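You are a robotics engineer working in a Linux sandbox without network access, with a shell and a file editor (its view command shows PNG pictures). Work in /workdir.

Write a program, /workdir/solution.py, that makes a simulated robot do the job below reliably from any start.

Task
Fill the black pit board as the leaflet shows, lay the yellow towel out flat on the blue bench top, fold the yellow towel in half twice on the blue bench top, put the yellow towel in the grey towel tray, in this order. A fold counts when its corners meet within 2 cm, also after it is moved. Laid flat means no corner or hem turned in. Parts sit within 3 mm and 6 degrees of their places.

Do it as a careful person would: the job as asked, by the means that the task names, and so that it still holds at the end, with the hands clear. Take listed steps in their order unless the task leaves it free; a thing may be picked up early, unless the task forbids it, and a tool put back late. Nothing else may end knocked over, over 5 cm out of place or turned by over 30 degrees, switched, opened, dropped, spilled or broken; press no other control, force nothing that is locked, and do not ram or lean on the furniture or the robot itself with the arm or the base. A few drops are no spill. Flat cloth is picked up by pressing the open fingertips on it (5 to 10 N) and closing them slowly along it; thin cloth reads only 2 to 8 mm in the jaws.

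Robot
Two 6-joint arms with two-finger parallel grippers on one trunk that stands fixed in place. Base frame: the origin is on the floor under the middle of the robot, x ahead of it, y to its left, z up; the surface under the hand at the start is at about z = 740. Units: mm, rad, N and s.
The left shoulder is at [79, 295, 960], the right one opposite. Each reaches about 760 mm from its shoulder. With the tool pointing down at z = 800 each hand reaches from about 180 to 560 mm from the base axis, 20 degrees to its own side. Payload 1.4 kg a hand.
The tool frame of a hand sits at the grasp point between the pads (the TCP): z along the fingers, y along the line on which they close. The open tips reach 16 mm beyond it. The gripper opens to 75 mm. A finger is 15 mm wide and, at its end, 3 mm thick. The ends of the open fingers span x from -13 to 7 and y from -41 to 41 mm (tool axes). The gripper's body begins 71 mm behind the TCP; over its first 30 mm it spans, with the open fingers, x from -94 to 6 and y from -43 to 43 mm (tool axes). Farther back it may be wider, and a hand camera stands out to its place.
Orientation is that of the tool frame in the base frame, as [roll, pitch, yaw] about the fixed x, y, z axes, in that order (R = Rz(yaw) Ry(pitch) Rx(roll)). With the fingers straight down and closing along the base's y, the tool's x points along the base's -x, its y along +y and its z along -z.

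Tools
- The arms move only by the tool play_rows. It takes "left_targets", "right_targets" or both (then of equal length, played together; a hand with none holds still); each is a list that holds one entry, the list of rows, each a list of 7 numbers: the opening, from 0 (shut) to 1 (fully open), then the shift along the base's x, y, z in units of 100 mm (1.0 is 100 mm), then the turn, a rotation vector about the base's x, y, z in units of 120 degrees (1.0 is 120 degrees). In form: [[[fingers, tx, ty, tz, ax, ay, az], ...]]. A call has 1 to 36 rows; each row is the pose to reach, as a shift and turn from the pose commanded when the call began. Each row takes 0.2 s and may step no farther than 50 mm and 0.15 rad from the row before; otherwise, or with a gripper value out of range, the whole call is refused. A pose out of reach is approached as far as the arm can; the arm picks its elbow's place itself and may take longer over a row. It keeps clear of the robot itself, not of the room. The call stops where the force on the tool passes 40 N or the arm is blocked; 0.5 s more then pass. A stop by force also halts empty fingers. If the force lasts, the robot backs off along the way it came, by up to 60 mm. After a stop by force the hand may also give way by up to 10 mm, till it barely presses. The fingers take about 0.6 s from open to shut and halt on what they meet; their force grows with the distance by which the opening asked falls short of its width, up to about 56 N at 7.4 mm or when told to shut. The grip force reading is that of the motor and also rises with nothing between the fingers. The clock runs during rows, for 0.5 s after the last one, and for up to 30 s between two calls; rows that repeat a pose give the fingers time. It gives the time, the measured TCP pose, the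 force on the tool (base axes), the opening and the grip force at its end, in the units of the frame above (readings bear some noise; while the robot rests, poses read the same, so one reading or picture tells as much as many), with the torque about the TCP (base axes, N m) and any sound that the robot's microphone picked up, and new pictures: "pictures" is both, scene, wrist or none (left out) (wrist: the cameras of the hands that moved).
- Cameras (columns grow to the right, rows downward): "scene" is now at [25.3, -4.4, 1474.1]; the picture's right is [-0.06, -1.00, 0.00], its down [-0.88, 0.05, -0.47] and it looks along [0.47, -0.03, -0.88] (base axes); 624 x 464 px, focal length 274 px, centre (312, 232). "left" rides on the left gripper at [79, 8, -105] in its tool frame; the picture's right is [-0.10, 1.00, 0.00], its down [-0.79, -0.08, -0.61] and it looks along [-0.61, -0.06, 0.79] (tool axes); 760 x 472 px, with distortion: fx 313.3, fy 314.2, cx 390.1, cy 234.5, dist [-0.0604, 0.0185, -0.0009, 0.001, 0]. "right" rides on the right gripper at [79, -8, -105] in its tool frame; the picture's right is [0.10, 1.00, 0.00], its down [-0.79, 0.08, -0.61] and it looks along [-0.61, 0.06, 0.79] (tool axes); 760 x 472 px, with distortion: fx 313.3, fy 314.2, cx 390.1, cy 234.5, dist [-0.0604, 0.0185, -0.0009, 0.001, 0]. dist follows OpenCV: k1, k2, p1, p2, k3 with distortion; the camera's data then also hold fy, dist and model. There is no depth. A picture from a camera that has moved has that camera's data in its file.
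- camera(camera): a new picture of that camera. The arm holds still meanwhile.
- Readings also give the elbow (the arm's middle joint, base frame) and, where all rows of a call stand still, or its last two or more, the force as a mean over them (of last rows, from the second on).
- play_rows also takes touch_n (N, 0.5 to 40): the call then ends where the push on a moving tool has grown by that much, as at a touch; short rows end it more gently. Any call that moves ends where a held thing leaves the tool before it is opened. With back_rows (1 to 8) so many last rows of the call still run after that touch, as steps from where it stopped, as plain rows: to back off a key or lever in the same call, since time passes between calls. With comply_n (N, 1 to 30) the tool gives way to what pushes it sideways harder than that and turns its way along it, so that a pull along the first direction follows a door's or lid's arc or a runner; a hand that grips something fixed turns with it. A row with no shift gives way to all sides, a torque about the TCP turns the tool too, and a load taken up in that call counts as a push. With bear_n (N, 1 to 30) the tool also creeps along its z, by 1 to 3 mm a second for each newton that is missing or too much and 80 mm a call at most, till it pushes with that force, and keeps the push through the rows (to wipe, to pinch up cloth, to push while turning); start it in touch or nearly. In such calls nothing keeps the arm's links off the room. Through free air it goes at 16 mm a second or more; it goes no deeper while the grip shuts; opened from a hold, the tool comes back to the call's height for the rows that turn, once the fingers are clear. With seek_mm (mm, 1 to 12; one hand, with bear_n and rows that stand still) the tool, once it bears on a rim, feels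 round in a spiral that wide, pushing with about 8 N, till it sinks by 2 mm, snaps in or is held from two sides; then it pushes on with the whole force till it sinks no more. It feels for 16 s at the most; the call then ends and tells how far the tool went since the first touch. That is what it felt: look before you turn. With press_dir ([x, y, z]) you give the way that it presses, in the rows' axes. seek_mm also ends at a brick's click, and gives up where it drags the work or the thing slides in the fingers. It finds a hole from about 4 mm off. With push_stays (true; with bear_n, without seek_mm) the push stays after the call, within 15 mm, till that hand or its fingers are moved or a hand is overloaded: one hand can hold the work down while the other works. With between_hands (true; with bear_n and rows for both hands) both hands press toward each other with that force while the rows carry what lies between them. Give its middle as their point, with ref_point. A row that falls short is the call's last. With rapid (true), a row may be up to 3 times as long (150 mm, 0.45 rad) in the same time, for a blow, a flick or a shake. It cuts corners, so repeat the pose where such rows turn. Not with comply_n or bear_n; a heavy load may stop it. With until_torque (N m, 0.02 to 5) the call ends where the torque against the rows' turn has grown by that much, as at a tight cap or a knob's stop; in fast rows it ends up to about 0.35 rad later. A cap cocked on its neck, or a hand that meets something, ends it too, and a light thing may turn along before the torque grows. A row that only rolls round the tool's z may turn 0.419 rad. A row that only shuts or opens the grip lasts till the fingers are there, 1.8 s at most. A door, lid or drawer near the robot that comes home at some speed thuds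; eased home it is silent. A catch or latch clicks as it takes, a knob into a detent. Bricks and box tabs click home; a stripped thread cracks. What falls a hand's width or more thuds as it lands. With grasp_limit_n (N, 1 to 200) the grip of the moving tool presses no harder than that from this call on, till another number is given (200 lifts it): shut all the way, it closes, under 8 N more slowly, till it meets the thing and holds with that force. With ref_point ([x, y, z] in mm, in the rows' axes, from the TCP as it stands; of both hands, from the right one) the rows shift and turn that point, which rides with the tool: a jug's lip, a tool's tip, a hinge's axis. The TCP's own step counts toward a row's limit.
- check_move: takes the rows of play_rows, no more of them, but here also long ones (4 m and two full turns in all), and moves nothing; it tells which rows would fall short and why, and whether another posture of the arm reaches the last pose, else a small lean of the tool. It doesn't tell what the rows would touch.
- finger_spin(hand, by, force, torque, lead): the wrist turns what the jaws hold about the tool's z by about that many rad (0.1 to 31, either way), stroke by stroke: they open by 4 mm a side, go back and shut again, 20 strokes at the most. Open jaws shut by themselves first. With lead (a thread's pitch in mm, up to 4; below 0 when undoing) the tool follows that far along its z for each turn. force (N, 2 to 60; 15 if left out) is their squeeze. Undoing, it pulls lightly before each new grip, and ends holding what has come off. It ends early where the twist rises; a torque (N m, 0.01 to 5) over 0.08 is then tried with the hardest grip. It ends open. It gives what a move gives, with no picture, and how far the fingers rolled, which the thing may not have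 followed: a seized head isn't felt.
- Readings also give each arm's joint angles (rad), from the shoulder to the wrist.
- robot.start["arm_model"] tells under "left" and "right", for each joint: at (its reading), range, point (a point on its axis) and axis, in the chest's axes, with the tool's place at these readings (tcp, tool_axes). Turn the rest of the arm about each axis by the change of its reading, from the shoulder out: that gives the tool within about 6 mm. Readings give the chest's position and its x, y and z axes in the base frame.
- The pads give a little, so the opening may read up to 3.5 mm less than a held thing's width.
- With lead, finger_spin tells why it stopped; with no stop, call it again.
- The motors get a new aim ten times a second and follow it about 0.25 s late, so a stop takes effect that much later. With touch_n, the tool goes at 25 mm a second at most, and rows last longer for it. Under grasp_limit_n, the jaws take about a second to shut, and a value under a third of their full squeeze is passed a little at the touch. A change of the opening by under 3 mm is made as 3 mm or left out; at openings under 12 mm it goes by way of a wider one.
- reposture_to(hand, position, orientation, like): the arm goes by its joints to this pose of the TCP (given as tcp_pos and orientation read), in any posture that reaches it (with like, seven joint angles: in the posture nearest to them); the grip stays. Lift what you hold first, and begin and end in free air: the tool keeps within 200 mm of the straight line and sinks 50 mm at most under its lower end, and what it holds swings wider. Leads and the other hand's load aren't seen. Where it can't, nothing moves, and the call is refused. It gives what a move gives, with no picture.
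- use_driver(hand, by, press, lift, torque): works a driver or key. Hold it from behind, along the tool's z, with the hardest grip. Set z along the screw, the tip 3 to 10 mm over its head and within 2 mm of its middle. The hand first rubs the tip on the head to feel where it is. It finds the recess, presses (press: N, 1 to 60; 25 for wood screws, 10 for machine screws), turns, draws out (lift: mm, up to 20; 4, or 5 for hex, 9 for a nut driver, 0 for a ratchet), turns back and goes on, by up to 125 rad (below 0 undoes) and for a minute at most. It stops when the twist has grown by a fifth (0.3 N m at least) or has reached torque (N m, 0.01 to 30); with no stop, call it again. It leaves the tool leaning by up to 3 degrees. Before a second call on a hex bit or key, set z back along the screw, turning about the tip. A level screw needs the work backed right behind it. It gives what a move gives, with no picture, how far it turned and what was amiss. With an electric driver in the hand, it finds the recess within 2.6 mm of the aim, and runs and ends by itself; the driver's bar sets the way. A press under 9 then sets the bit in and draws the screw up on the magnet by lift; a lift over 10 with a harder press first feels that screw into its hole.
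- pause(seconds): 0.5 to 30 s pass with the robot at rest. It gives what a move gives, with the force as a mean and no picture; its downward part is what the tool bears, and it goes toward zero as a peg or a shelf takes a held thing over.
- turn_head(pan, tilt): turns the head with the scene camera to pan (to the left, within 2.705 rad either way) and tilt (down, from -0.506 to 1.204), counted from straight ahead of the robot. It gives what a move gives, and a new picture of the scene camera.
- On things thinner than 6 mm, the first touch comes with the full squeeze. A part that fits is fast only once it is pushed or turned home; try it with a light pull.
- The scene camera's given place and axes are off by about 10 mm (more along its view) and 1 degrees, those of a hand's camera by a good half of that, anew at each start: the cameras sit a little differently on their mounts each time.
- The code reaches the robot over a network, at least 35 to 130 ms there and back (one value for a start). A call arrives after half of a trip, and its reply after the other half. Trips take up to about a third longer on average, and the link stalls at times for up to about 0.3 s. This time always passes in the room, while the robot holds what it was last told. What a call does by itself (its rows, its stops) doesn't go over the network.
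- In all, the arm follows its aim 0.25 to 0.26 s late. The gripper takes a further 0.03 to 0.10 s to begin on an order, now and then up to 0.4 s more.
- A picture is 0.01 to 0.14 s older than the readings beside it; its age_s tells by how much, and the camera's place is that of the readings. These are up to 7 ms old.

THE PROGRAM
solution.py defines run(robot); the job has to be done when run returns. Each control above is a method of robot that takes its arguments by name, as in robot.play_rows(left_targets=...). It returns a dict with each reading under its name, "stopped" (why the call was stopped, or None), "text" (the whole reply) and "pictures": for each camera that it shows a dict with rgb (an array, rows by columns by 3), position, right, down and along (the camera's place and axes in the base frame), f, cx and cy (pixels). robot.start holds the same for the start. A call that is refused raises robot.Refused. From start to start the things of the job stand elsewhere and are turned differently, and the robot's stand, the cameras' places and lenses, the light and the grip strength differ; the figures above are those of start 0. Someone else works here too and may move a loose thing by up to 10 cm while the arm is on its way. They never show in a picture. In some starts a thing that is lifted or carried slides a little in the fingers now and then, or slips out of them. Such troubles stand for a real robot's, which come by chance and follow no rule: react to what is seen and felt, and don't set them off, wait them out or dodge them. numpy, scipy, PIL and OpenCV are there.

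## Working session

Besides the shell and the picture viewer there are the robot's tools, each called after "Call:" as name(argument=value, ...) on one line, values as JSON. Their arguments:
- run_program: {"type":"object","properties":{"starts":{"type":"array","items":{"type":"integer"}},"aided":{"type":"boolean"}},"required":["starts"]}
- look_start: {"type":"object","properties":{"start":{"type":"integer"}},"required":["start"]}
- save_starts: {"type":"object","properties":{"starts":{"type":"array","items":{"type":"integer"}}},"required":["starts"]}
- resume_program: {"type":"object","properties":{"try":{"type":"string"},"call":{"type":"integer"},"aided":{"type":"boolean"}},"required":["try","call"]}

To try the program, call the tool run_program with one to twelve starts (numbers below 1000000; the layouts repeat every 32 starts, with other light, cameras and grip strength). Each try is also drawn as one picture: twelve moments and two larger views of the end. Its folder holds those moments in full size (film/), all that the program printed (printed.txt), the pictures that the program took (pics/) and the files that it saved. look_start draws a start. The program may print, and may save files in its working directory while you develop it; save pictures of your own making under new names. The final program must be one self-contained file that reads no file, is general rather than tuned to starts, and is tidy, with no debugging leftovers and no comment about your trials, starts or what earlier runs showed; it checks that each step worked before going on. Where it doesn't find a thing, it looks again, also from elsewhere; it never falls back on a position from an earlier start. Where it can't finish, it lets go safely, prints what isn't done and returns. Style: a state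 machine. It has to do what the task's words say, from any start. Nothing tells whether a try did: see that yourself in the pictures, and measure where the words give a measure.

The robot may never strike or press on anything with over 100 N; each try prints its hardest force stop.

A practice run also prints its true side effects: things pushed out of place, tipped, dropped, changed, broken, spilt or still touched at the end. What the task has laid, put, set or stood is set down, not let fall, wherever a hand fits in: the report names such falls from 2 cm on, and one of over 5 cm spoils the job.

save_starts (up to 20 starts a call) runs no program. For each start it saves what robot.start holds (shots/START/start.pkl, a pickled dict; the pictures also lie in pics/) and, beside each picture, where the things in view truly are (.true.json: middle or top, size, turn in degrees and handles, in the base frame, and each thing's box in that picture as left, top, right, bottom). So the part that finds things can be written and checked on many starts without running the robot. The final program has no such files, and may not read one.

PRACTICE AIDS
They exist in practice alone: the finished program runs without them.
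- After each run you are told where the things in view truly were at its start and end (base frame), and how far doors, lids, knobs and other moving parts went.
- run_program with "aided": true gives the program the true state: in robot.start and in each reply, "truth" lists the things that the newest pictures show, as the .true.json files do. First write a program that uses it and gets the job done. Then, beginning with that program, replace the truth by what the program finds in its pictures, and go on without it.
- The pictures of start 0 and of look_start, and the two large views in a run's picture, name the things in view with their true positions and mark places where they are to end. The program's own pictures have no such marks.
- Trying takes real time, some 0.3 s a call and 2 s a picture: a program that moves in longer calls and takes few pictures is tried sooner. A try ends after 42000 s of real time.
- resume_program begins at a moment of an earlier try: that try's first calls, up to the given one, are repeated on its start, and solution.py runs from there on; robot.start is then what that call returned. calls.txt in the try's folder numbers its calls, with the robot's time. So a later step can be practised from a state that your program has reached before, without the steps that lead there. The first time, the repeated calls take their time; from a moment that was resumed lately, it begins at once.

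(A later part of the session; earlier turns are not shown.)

View /workdir/tmp/b.png

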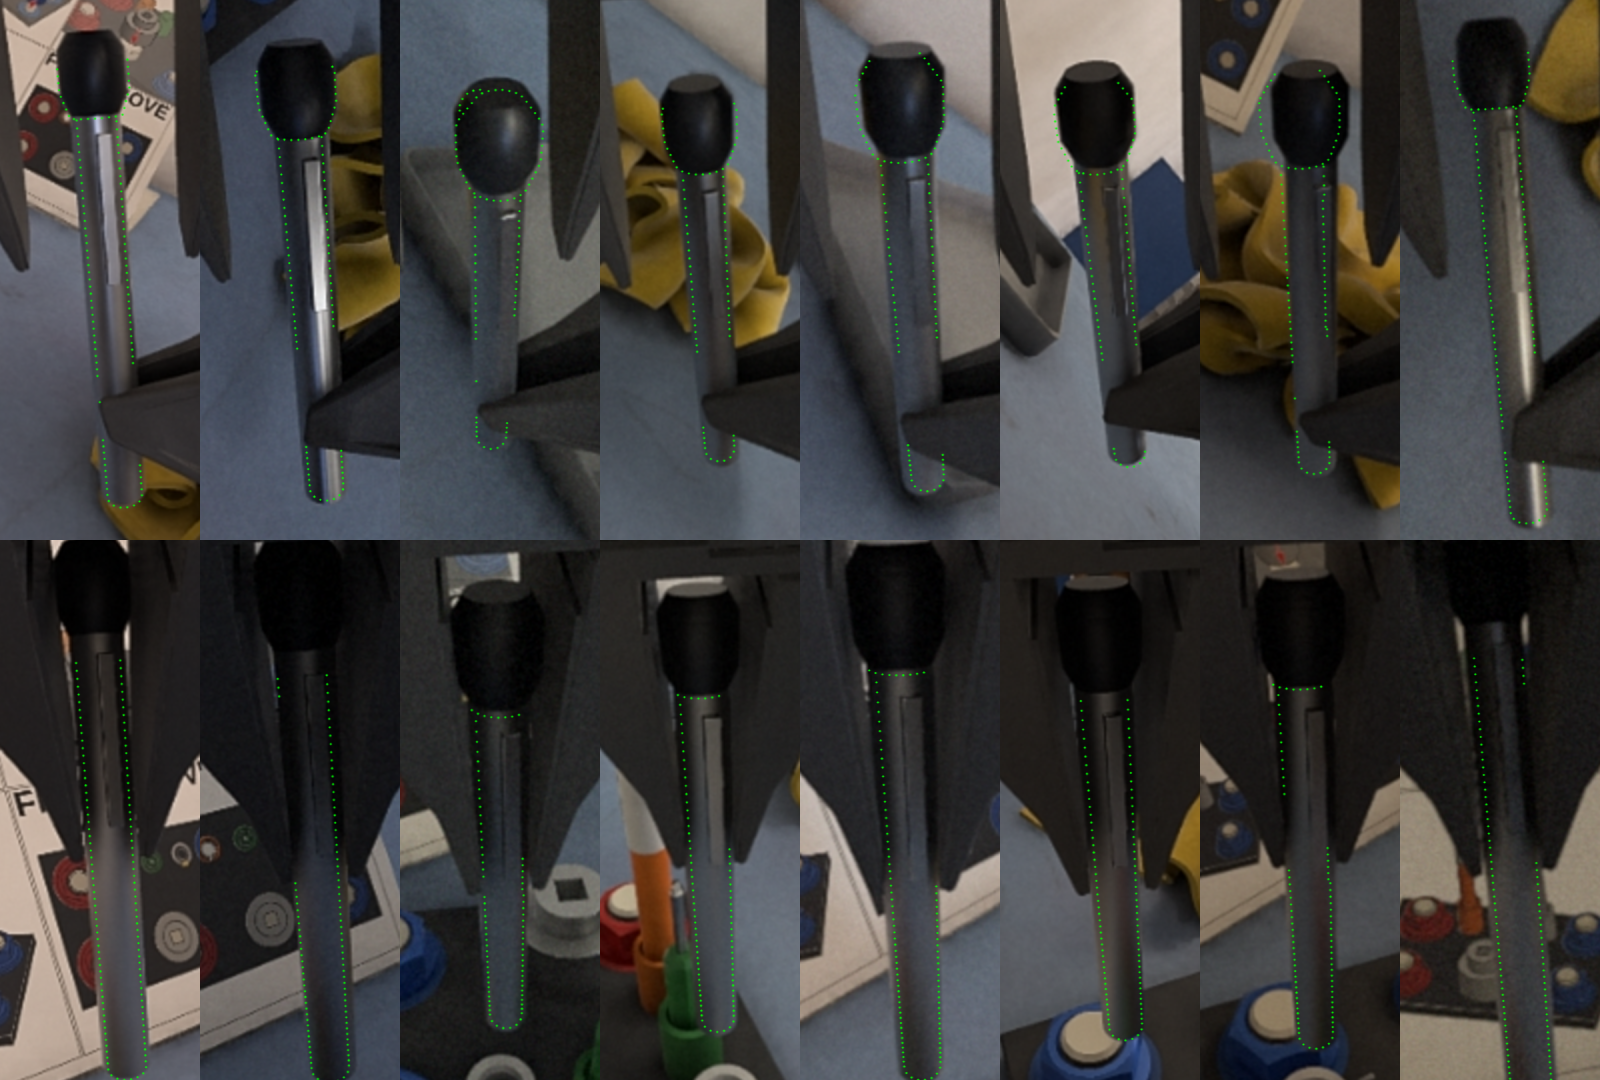

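View /workdir/tmp/a.png

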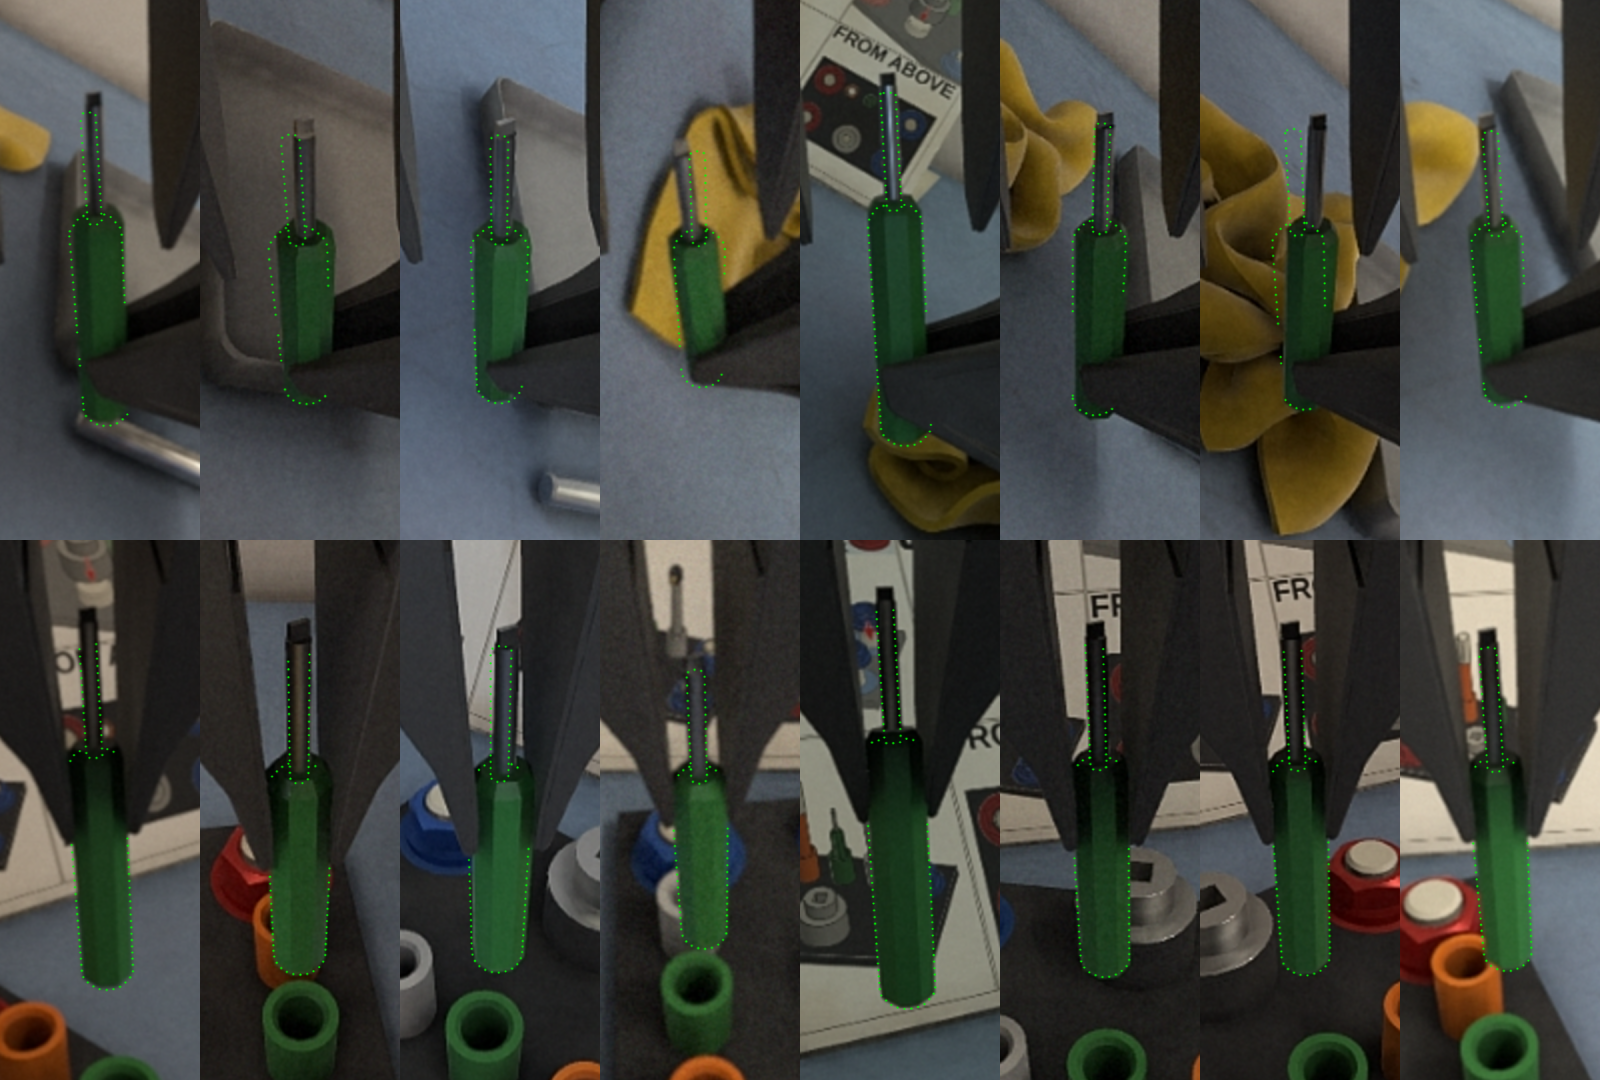

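```bash
cd /workdir; wc -l src/*; cat dev/build.sh; cat src/70_parts.py
```

```text
   109 src/10_geometry.py
    52 src/20_kinematics.py
   257 src/30_vision.py
   207 src/40_models.py
   263 src/45_finding.py
   115 src/47_towel_sight.py
   256 src/50_arms.py
   229 src/60_moving.py
   484 src/70_parts.py
   241 src/75_strokes.py
   351 src/80_towel.py
   238 src/90_job.py
  2802 total
#!/bin/bash
# build.sh [dev files...] : concatenates src (+ dev additions) into solution.py
cd /workdir
python - "$@" <<'P'
import glob,sys
parts=[open(f).read().strip('\n') for f in sorted(glob.glob('src/[0-9]*.py'))+sys.argv[1:]]
open('solution.py','w').write('\n\n\n'.join(parts)+'\n')
compile(open('solution.py').read(),'solution.py','exec')
P
grep -hoE '^(def |class )?[A-Za-z_]+( =|\(|:)' src/[0-9]*.py | sed -E 's/^(def|class) //; s/( =|\(|:)//' | sort | uniq -d | sed 's/^/DUPLICATE /'
# ---------------------------------------------------------------- handling the parts

PAD = np.array([-1.5, 0.0, 9.5])
PLAY = 12.0
SQUEEZE = 45
LEANS = range(-20, 41, 10)


Style = collections.namedtuple("Style", "lean skew roll grip", defaults=(0, 0, 0))
Style.__doc__ = "How to take a part: the hand's lean, turn off the part's axis and roll about it; which grip of a pen."


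def holding(point, heading, lean, floor=-math.inf, roll=0.0, width=0.0):
    """The tool pose with the pads at a point, or as near over it as the fingertips stay above a floor."""
    T = pose(point, rz(heading) @ rx(roll) @ ry(math.pi - lean)) @ pose(-PAD)
    lowest = apply(T, [[x, y * width / 2, 16.2] for x in (-5.5, 6.5) for y in (-1, 1)])[:, 2].min()
    return shifted(T, UP * max(0.0, floor - lowest))


def grasps(part, T, style):
    """Tool poses for taking a part that rests at T. A ring that has fallen over is taken by its flange."""
    turn, lean = part.spot(T)[1] + rad(style.skew), rad(style.lean)
    if isinstance(part, Pen):
        point = apply(T, [0, 0, part.grips[style.grip]])
        return [holding(point, turn, lean, point[2] - part.width / 2 + 1.5, rad(style.roll), part.width)]
    headings = turn + np.radians(np.arange(90, 450, 60 if part.period < rad(90) else 20))
    if part.rest(T) is part.rests[0]:
        return [holding(T[:3, 3], heading, lean, max(T[2, 3], BENCH - 1) + part.flange + 2) for heading in headings]
    on_side, point = part.rest(T) is part.rests[2], apply(T, [0, 0, part.flange / 2])
    return [holding(point, heading, lean) for heading in ([turn, turn + math.pi] if on_side else headings)]


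def makeshift_styles(part):
    """All ways to take a part just to move it, and what each costs."""
    if isinstance(part, Pen):
        styles = itertools.product((-15, 0, 15, 30), (0, 180), (0, -12, 12, -22, 22, -32, 32), (0, 1))
    else:
        styles = itertools.product(range(-45, 46, 5), (0,) if part.has_fallen() else (0, -15, 15, 30))
    styles = [Style(*style) for style in styles]
    return {s: abs(s.lean - 15) / 30 + abs(wrap(s.skew, 180)) / 15 + abs(s.roll) / 10 for s in styles}


def resting_holds(part, style):
    """A part's poses in a hand that has taken it off the bench."""
    T = part.at([0, 0], 0)
    return [inv(grasp) @ T for grasp in grasps(part, T, style)]


def upright_holds(part, lean):
    """A part's poses in a hand that can seat it. A pen is gripped across its clip's direction."""
    if isinstance(part, Pen):
        return [inv(holding([0, 0, part.grips[1]], rad(heading), rad(lean))) for heading in (90, -90)]
    return resting_holds(part, Style(lean))


def hands_apart(part, giving, taking):
    """The gap between two hands that hold one part so."""
    return gap_between(*(placed(inv(hold), hand_balls(part.width + 2 * PLAY)) for hold in (giving, taking)))


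def fitting_styles(part, leans):
    """The ways to take a part after which it can be seated with one of these leans, and what each costs."""
    if isinstance(part, Ring):
        return {Style(lean): cost for lean, cost in leans.items()}
    styles = {}
    for style in [Style(lean, skew) for lean in LEANS for skew in (0, 180)]:
        gaps = {lean: hands_apart(part, resting_holds(part, style)[0], upright_holds(part, lean)[0]) for lean in leans}
        styles[style] = abs(style.lean - 15) / 20 + min(leans[lean] + crowding(gaps[lean]) for lean in leans)
    return styles


class Handler:
    """Takes the parts off the bench and seats them on the board."""

    def __init__(self, mover):
        self.mover, self.rig, self.scene, self.arms = mover, mover.rig, mover.scene, mover.arms

    def handiest(self, arm, choices, clearance, width, rise):
        """The best of some (cost, tool pose, ...) choices that the arm can come down to from `rise` above."""

        def tightness(choice):
            return crowding(min(clearance(shifted(choice[1], UP * z), width, True, False) for z in (0, rise / 2, rise)))

        def effort(T):
            return max(strain(arm, T), strain(arm, shifted(T, UP * rise))) + self.mover.whim(T)

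        return least_costly([(cost + effort(T), T, *more) for cost, T, *more in choices], tightness)

    def seating(self, arm, part, hold):
        """The best (cost, tool pose, the part's pose on the board) for a part that is held so, or None."""
        board, choices = self.scene.board, []
        for seat, turn in itertools.product(self.scene.free_seats(part), range(0, 360, 15)):
            place = pose(seat, rz(rad(turn)))
            unlike = isinstance(part, Ring) and abs(wrap(rad(turn), part.period)) > 0.01
            far_first = 8 - norm(apply(board.T, seat) - shoulder(arm.hand)) / 100
            choices.append((0.8 * unlike + far_first, board.T @ place @ inv(hold), place))
        return self.handiest(arm, choices, self.mover.room(arm, part, other=False), part.width + 9, part.depth + 22)

    def seating_leans(self, part):
        """The arm that is to seat a part, and what each lean of its hand costs there."""
        for arm in self.by_nearness(self.scene.board.middle()):
            seatings = {lean: self.seating(arm, part, upright_holds(part, lean)[0]) for lean in LEANS}
            costs = {lean: best[0] + abs(lean - 15) / 20 for lean, best in seatings.items() if best}
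            if costs:
                return arm, costs
        raise Trouble(f"the place of the {part.name} is out of reach")

    def by_nearness(self, point):
        return sorted(self.arms.values(), key=lambda arm: norm(point - shoulder(arm.hand)))

    def best_grasp(self, arm, part, styles, T=None, but=()):
        """The best (cost, tool pose, style) for taking a part, given what each style costs later, or None."""
        T, choices = part.T if T is None else T, []
        for style, cost in styles.items():
            for G in grasps(part, T, style):
                askance = 0 if part.rest(T) is part.rests[0] else 5 * (1 - G[:3, 2] @ T[:3, 2])
                choices.append((cost + askance + arm.distance(G) / 6, G, style))
        return self.handiest(arm, choices, self.mover.room(arm, part, *but, other=False), part.girth(T) + PLAY, 40)

    def is_covered(self, part):
        """Whether the towel lies on a part, or so near it that the fingers would catch the cloth."""

        def can_take(*but):
            return any(self.best_grasp(arm, part, makeshift_styles(part), but=but) for arm in self.arms.values())

        return self.scene.covers(part) or not can_take() and can_take(self.scene.heap)

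    def recognise(self, view, part, close=False):
        """Update a resting part's pose from a hand's picture; tells whether it was seen."""
        fit = resting_fit(view.among(self.scene.things(part)), part, part.T)
        if not close and (fit.share < 0.75 or fit.count < 30):
            other = self.scene.find(view, part, part.spot()[0], least=0.45)
            fit = other if other and other.share > fit.share else fit
        if fit.share < 0.4 or fit.count < 25:
            return False
        part.T = fit.T
        return True

    def confirm(self, part, first):
        """Get a close look at a resting part, with a certain arm if that can; tells whether it is there."""
        for arm, distances in ((first, (230, 280, 340)), (first, (400, 330, 460)), (self.mover.other(first), (300, 400))):
            view = self.mover.look_at(arm, part.middle(), distances)
            if view and self.recognise(view, part):
                return True
        part.T = None
        return False

    def locate(self, part, first):
        """Tells whether a part rests where it was seen or, failing that, anywhere else on the bench."""
        if part.T is not None and self.confirm(part, first):
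            return True
        part.floor, middle = BENCH, self.scene.bench.T[1, 3]
        spots = [np.array([x, middle + y, BENCH]) for x in (200, 520) for y in (420, 140, -140, -420)]
        for spot in sorted(spots, key=lambda spot: abs(spot[1] - first.T[1, 3]) + spot[0]):
            view = self.mover.look_at(self.by_nearness(spot)[0], spot, (380, 320, 460))
            fit = view and self.scene.find(view, part, least=0.45)
            if fit:
                part.T = fit.T
                if self.confirm(part, first):
                    return True
        return False

    def inspect(self, part, first):
        if not self.locate(part, first):
            raise Trouble(f"the {part.name} is nowhere to be seen")

    def picker(self, part):
        """The arm that is to take a part off the bench; a pen changes hands before it is seated."""
        seater = self.seating_leans(part)[0]
        return self.mover.other(seater) if isinstance(part, Pen) else seater

    def fetch(self, part):
        """Get a part that has been located into the hand that is to seat it; gives that arm."""
        (seater, leans), picker = self.seating_leans(part), self.picker(part)
        styles = fitting_styles(part, leans)
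        if not self.best_grasp(picker, part, styles):
            self.bring_nearer(part, picker, styles)
        self.pick(picker, part, styles)
        if picker.width > part.width + 1.5:
            raise Trouble(f"the {part.name} does not sit square in the jaws")
        if picker is not seater:
            self.hand_over(picker, seater, leans)
        return seater

    def set_upright(self, part):
        """Turn a ring that has fallen over, by passing it from hand to hand."""
        styles = makeshift_styles(part)
        for giver in self.by_nearness(part.middle()):
            if self.best_grasp(giver, part, styles):
                taker = self.mover.other(giver)
                self.pick(giver, part, styles)
                self.hand_over(giver, taker, {lean: abs(lean - 20) / 20 for lean in LEANS})
                return self.put_aside(taker)
        raise Trouble(f"the {part.name} cannot be taken where it has fallen")

    def bring_nearer(self, part, picker, styles):
        """Move a part to where it can be taken in one of the styles."""
        anyhow = makeshift_styles(part)
        for arm in self.by_nearness(part.middle()):
            if self.best_grasp(arm, part, anyhow):
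                self.pick(arm, part, anyhow)
                self.put_aside(arm, lambda T: self.best_grasp(picker, part, styles, T))
                return self.inspect(part, picker)
        raise Trouble(f"the {part.name} cannot be taken where it lies")

    def hover(self, arm, part, styles):
        """Get over a resting part and see that it is still there; gives the pose for taking it."""
        rest = part.rest(part.T)
        for _ in range(4):
            best = self.best_grasp(arm, part, styles)
            if not best:
                raise Trouble(f"the {part.name} cannot be taken where it lies")
            self.mover.travel(arm, shifted(best[1], UP * 40), margin=20)
            seen = self.recognise(self.rig.hand_view(arm), part, close=True)
            if not seen:
                self.inspect(part, arm)
            if part.rest(part.T) is not rest:
                raise Trouble(f"the {part.name} does not lie as it seemed to")
            grasp = min(grasps(part, part.T, best[2]), key=lambda G: strides(G, best[1]))
            if seen and norm(grasp[:3, 3] - best[1][:3, 3]) < 16 and strides(grasp, best[1]) < 4.5:
                return grasp
        raise Trouble(f"the {part.name} does not keep still")

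    def pick(self, arm, part, styles):
        """Take a part off the bench in one of the styles; higher up where the jaws meet its flange."""
        width = part.girth(part.T)
        arm.opening = width + PLAY + 8
        grasp = self.hover(arm, part, styles)
        arm.opening = width + PLAY
        self.rig.settle({arm: shifted(grasp, UP * 22)}, tries=1)
        self.rig.settle({arm: shifted(grasp, UP * 6)}, tries=1, speed=0.3)
        for rise in (0, 4, 8):
            self.rig.settle({arm: shifted(grasp, UP * rise)}, within=1.5, tries=2, speed=0.2)
            self.rig.grip({arm: 0}, grasp_limit_n=SQUEEZE)
            if arm.width < width + 6.5:
                break
            self.rig.grip({arm: width + PLAY + 4}, grasp_limit_n=200)
        self.note_hold(arm, part)
        self.rig.lift({arm: UP * 25})
        self.check_hold(arm)

    def note_hold(self, arm, part):
        """Reckon with a part in the jaws, which have set it square between them."""
        hold = inv(arm.T) @ part.T
        axis = hold[:3, 2]
        hold = pose(hold[:3, 3], rotm(np.cross(axis, unit(axis * [1, 0, 1]))) @ hold[:3, :3])
        gripped = apply(hold, [0, 0, (PAD - hold[:3, 3]) @ hold[:3, 2]])
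        arm.held, arm.hold, part.floor = part, shifted(hold, [0, -gripped[1], 0]), BENCH
        self.check_hold(arm)

    def check_hold(self, arm):
        part = arm.held
        part.T = arm.T @ arm.hold
        if not part.width - 5 < arm.width < part.widest + 3:
            arm.held, part.T = None, part.at(*part.spot())
            raise Trouble(f"the {part.name} is not in the jaws")

    def refit_hold(self, arm, view):
        """Measure how the part sits in the jaws."""
        part, fits = arm.held, []
        view, pad = view.among(self.scene.things(part)), arm.T @ pose(PAD)
        solids = [moved(solid, pose(-PAD) @ arm.hold) for solid in part.solids]
        for shift, tip in ((0, 0), (5, 0), (0, 8), (0, -8)):
            T = pad @ pose([0, 0, shift], ry(rad(tip)))
            fits.append(Fit([view], solids, T, [3, 0.5, 3, 1, 5, 1], pad, (14, 8, 5, 3, 2), BENCH_BLUE))
            if fits[-1].share > 0.8:
                break
        best = max(fits, key=lambda fit: fit.count)
        if best.share > 0.5 and best.count > 25:
            arm.hold = inv(arm.T) @ best.T @ pose(-PAD) @ arm.hold
        self.check_hold(arm)

    def meeting(self, giver, taker, leans):
        """The best (cost, giver's pose, taker's pose, taker's hold) for passing a part on, low over the bench."""
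        part, choices = giver.held, []
        backs = {giver: pose([0, 0, -50]), taker: pose([0, 0, -part.clear - 12])}
        holds = [(cost, hold) for lean, cost in leans.items() for hold in upright_holds(part, lean)]
        holds = [(cost + crowding(hands_apart(part, giver.hold, hold), 1.0), hold) for cost, hold in holds]
        holds = sorted(holds, key=lambda entry: entry[0])[: 4 if isinstance(part, Pen) else 24]
        turns = Rotation.random(1500, random_state=0).as_matrix()
        turns = turns[turns[:, 2, 2] < 0.2]
        near = max(300, self.scene.bounds()[0][0] + 60)
        places = itertools.cycle(itertools.product((near, near + 70), (-120, -40, 40), (830, 870, 930, 1000)))
        for R, place in zip(turns, places):
            G = pose(place, R)
            own = strain(giver, G) + (place[2] - 830) / 60 + giver.distance(G) / 8 + self.mover.whim(G)
            for cost, hold in holds if own < 10 else ():
                T = G @ giver.hold @ inv(hold)
                apart = strain(taker, T @ backs[taker]) + strain(giver, G @ backs[giver])
                choices.append((own + cost + max(strain(taker, T), apart), G, T, hold))
        rooms = {arm: self.mover.room(arm, other=False) for arm in (giver, taker)}

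        def tightness(choice):
            G, T, wide = choice[1], choice[2], max(giver.width, part.width) + 2 * PLAY
            around = [rooms[a](P @ back, wide) for a, P in ((giver, G), (taker, T)) for back in (pose(), backs[a])]
            arms = gap_between(giver.balls(G, wide, False), taker.balls(T, wide))
            return crowding(min(around) - 12) + crowding(arms, 1.0)

        return least_costly(choices, tightness)

    def hand_over(self, giver, taker, leans):
        """Pass a part to the other hand, which takes it from its upper end."""
        part = giver.held
        self.refit_hold(giver, self.rig.hand_view(giver))
        best = self.meeting(giver, taker, leans)
        if not best:
            raise Trouble(f"the hands cannot meet to pass the {part.name}")
        hold, taker.opening = best[3], part.width + 2 * PLAY
        self.mover.travel(giver, best[1], margin=20)
        self.refit_hold(giver, self.rig.hand_view(giver))
        self.mover.travel(taker, part.T @ inv(hold) @ pose([0, 0, -part.clear - 12]), margin=20)
        for back in (part.clear - 25, 20, 0):
            self.check_hold(giver)
            view = self.rig.hand_view(taker).among(self.scene.things(part) + gripper(giver.T, giver.width))
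            guess = slide(view, part.solids, [part.T], 30, BENCH_BLUE)[:1] or [(0, part.T)]
            fit = Fit([view], part.solids, guess[0][1], [4, 4, 4, 1.5, 1.5, 1.5], part.T, behind=BENCH_BLUE)
            part.T = fit.T if fit.share > 0.5 and fit.count > 25 else part.T
            self.rig.settle({taker: part.T @ inv(hold) @ pose([0, 0, -back])}, 1.5, 1 if back else 2, 0.3)
        self.rig.grip({taker: 0}, grasp_limit_n=SQUEEZE)
        self.note_hold(taker, part)
        self.rig.grip({giver: giver.width + 2 * PLAY}, grasp_limit_n=200)
        giver.held = None
        self.rig.straight({giver: giver.T @ pose([0, 0, -50])}, 0.5)
        self.check_hold(taker)
        self.mover.step_aside(giver)

    def lower(self, arm, goal):
        """Let the held part down in steps till it stalls, as the soft joints lag; gives how far it is from the goal."""
        owed = 0.0
        for _ in range(8):
            height = arm.T[2, 3] - goal[2, 3]
            if height < 1.5 or arm.force[2] > 5 or owed > 18:
                break
            aim = max(height - 14, -1.5)
            self.rig.settle({arm: shifted(goal, UP * aim)}, tries=1, speed=0.2)
            owed += arm.T[2, 3] - goal[2, 3] - aim
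        return arm.T[2, 3] - goal[2, 3]

    def let_go(self, arm, rise):
        part, arm.held = arm.held, None
        self.rig.grip({arm: max(arm.width, part.width) + 9}, grasp_limit_n=200)
        self.rig.settle({arm: shifted(arm.T, UP * rise)}, within=10, tries=2)

    def put_aside(self, arm, suits=lambda T: True):
        """Set the part in the jaws down on a free spot of the bench, as near to its usual rest as the hand allows."""
        part, choices = arm.held, []
        low, high = self.scene.bounds()
        ways = [(4 * k, rest) for k, rest in enumerate(part.rests)]
        if isinstance(part, Pen):
            ways = [(slant / 2, part.rests[0] @ pose(R=ry(rad(-slant)))) for slant in (0, 20, 40, 60)]
        for x, y, turn in itertools.product(range(250, 480, 45), range(-280, 281, 70), range(0, 360, 30)):
            if x > low[0] + part.radius + 15 and low[1] + 100 < y < high[1] - 100:
                for cost, rest in ways:
                    T = part.at([x, y], rad(turn), rest) @ pose(R=rz(-bearing(arm.hold[2, :2])))
                    choices.append((abs(x - 340) / 100 + abs(y) / 150 + cost, T @ inv(arm.hold), T))
        clearance, things = self.mover.room(arm, other=False), self.scene.obstacles(part)

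        def tightness(choice):
            room = min(clearance(choice[1], arm.width + 10, True, False), gap(placed(choice[2], part.balls), things) - 25)
            return crowding(room) if room < 3 or suits(choice[2]) else math.inf

        choices = [(c + max(strain(arm, G), strain(arm, shifted(G, UP * 40))), G, T) for c, G, T in choices]
        best = least_costly(choices, tightness)
        if not best:
            raise Trouble(f"there is no free spot for the {part.name}")
        self.mover.travel(arm, shifted(best[1], UP * 25), margin=20)
        self.lower(arm, best[1])
        part.T = part.at(*part.spot(best[2]), part.rest(best[2]))
        self.let_go(arm, 50)

    def sight_seat(self, arm):
        """Look at the board and at the part in the jaws, in one picture; tells whether the board was seen."""
        view, board = self.rig.hand_view(arm), self.scene.board
        self.check_hold(arm)
        fit = self.mover.refit(view, board, reach=0) or self.mover.refit(view, board, reach=50)
        if fit:
            board.T = fit.T
        if isinstance(arm.held, Ring):
            self.refit_hold(arm, view)
        return fit is not None

    def over_seat(self, arm, place, height):
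        return self.scene.board.T @ shifted(place, UP * height) @ inv(arm.hold)

    def approach_seat(self, arm):
        """Carry the part in the jaws to above its place, wherever the board is by then; gives that place."""
        part, board = arm.held, self.scene.board
        for _ in range(4):
            best = self.seating(arm, part, arm.hold)
            if not best:
                raise Trouble(f"the {part.name} cannot be seated as it is held")
            self.mover.travel(arm, self.over_seat(arm, best[2], part.depth + 40), margin=20)
            if not self.sight_seat(arm):
                self.mover.find_board(arm)
            elif norm(part.T[:2, 3] - (board.T @ best[2])[:2, 3]) < 20:
                return best[2]
        raise Trouble("the board does not keep still")

    def insert(self, arm, place, feel):
        """Line the part up over its place and let it down, feeling round if need be; tells whether it went home."""
        part = arm.held
        for height in (14, 9, 7, 7, 7):
            self.rig.settle({arm: self.over_seat(arm, place, part.depth + height)}, tries=1, speed=0.35)
            if not self.sight_seat(arm):
                return False
            miss = (inv(self.scene.board.T @ place) @ part.T)[:3, 3] - UP * part.depth
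            if norm(miss[:2]) < 1.0 and miss[2] < 13:
                break
        home = self.over_seat(arm, place, 0)
        if self.lower(arm, home) > part.leeway and feel:
            self.rig.press([arm], 6, 2, seek_mm=5)
            self.rig.ease_off(arm)
            self.lower(arm, home)
        self.check_hold(arm)
        miss = (inv(self.scene.board.T @ place) @ part.T)[:3, 3]
        return miss[2] < part.leeway and norm(miss[:2]) < 12

    def seat(self, arm):
        """Set the part in the jaws on its peg or into its tube, and let go.

        A pen is seen end on, so its slant in the jaws is unsure: each attempt allows for another.
        """
        part, hold = arm.held, arm.hold
        for attempt, slant in enumerate((0, -2.3, 2.3, -4.6, 4.6)):
            if isinstance(part, Pen):
                arm.hold = pose(PAD, ry(rad(slant))) @ pose(-PAD) @ hold
            place = self.approach_seat(arm)
            if self.insert(arm, place, attempt > 0 and isinstance(part, Ring)):
                part.seat = place
                return self.let_go(arm, part.clear)
            self.rig.lift({arm: UP * (part.depth + 20)})
        raise Trouble(f"the {part.name} did not go home")

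    def at_home(self, view, part):
        """How much of a seated part's outline shows where it should; None if too little of it is in sight."""
        view = view.among(self.scene.things(part))
        crisp = [solid for solid in part.solids if not solid.shiny]
        fit = Fit([view], crisp, part.T, [1, 1, 1, 2, 2, 20], reaches=(4, 3, 2), behind=BENCH_BLUE)
        return fit.share if len(fit.edges[0][3]) > 14 else None

    def board_views(self):
        """Up to four pictures of the board, taken one by one from different sides."""
        board, seen_from = self.scene.board, []
        arm = self.by_nearness(board.middle())[0]
        self.mover.find_board(arm)
        for T in self.mover.viewpoints(arm, board.middle(), (260, 320, 380), margin=50):
            if len(seen_from) < 4 and all(strides(T, other) > 4 for other in seen_from):
                seen_from.append(T)
                self.mover.travel(arm, T)
                view = self.rig.hand_view(arm)
                fit = self.mover.refit(view, board)
                if fit:
                    board.T = fit.T
                    yield view

    def astray(self, parts):
        """Those of the parts, thought seated, that no view of the board shows in their places."""
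        doubts = {part: [] for part in parts}
        for view in self.board_views():
            shares = {part: self.at_home(view, part) for part in doubts}
            doubts = {part: doubts[part] + [s] * (s is not None) for part, s in shares.items() if (s or 0) < 0.4}
            if not doubts:
                break
        return [part for part, shares in doubts.items() if len(shares) > 1]

    def search_board(self, part):
        """Look whether a part that was lost near the board has landed on the plate, or even in its place."""
        board = self.scene.board
        if part.T is None or norm((part.middle() - board.middle())[:2]) > 260:
            return
        below = [seat for seat in self.scene.free_seats(part) if norm((apply(board.T, seat) - part.middle())[:2]) < 30]
        step, least = (15, 0.78) if isinstance(part, Ring) else (90, 0.5)
        part.T, part.floor = None, BENCH + PLATE
        for view in itertools.islice(self.board_views(), 4 if below else 2):
            for seat, turn in itertools.product(below, np.arange(0, part.period, rad(step))):
                with part.supposed(board.T @ pose(seat, rz(turn))):
                    if (self.at_home(view, part) or 0) > least:
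                        part.seat = pose(seat, rz(turn))
                        return
            fit = self.scene.find(view, part, board.spot()[0])
            if fit:
                part.T = fit.T
                return
        part.floor = BENCH
```

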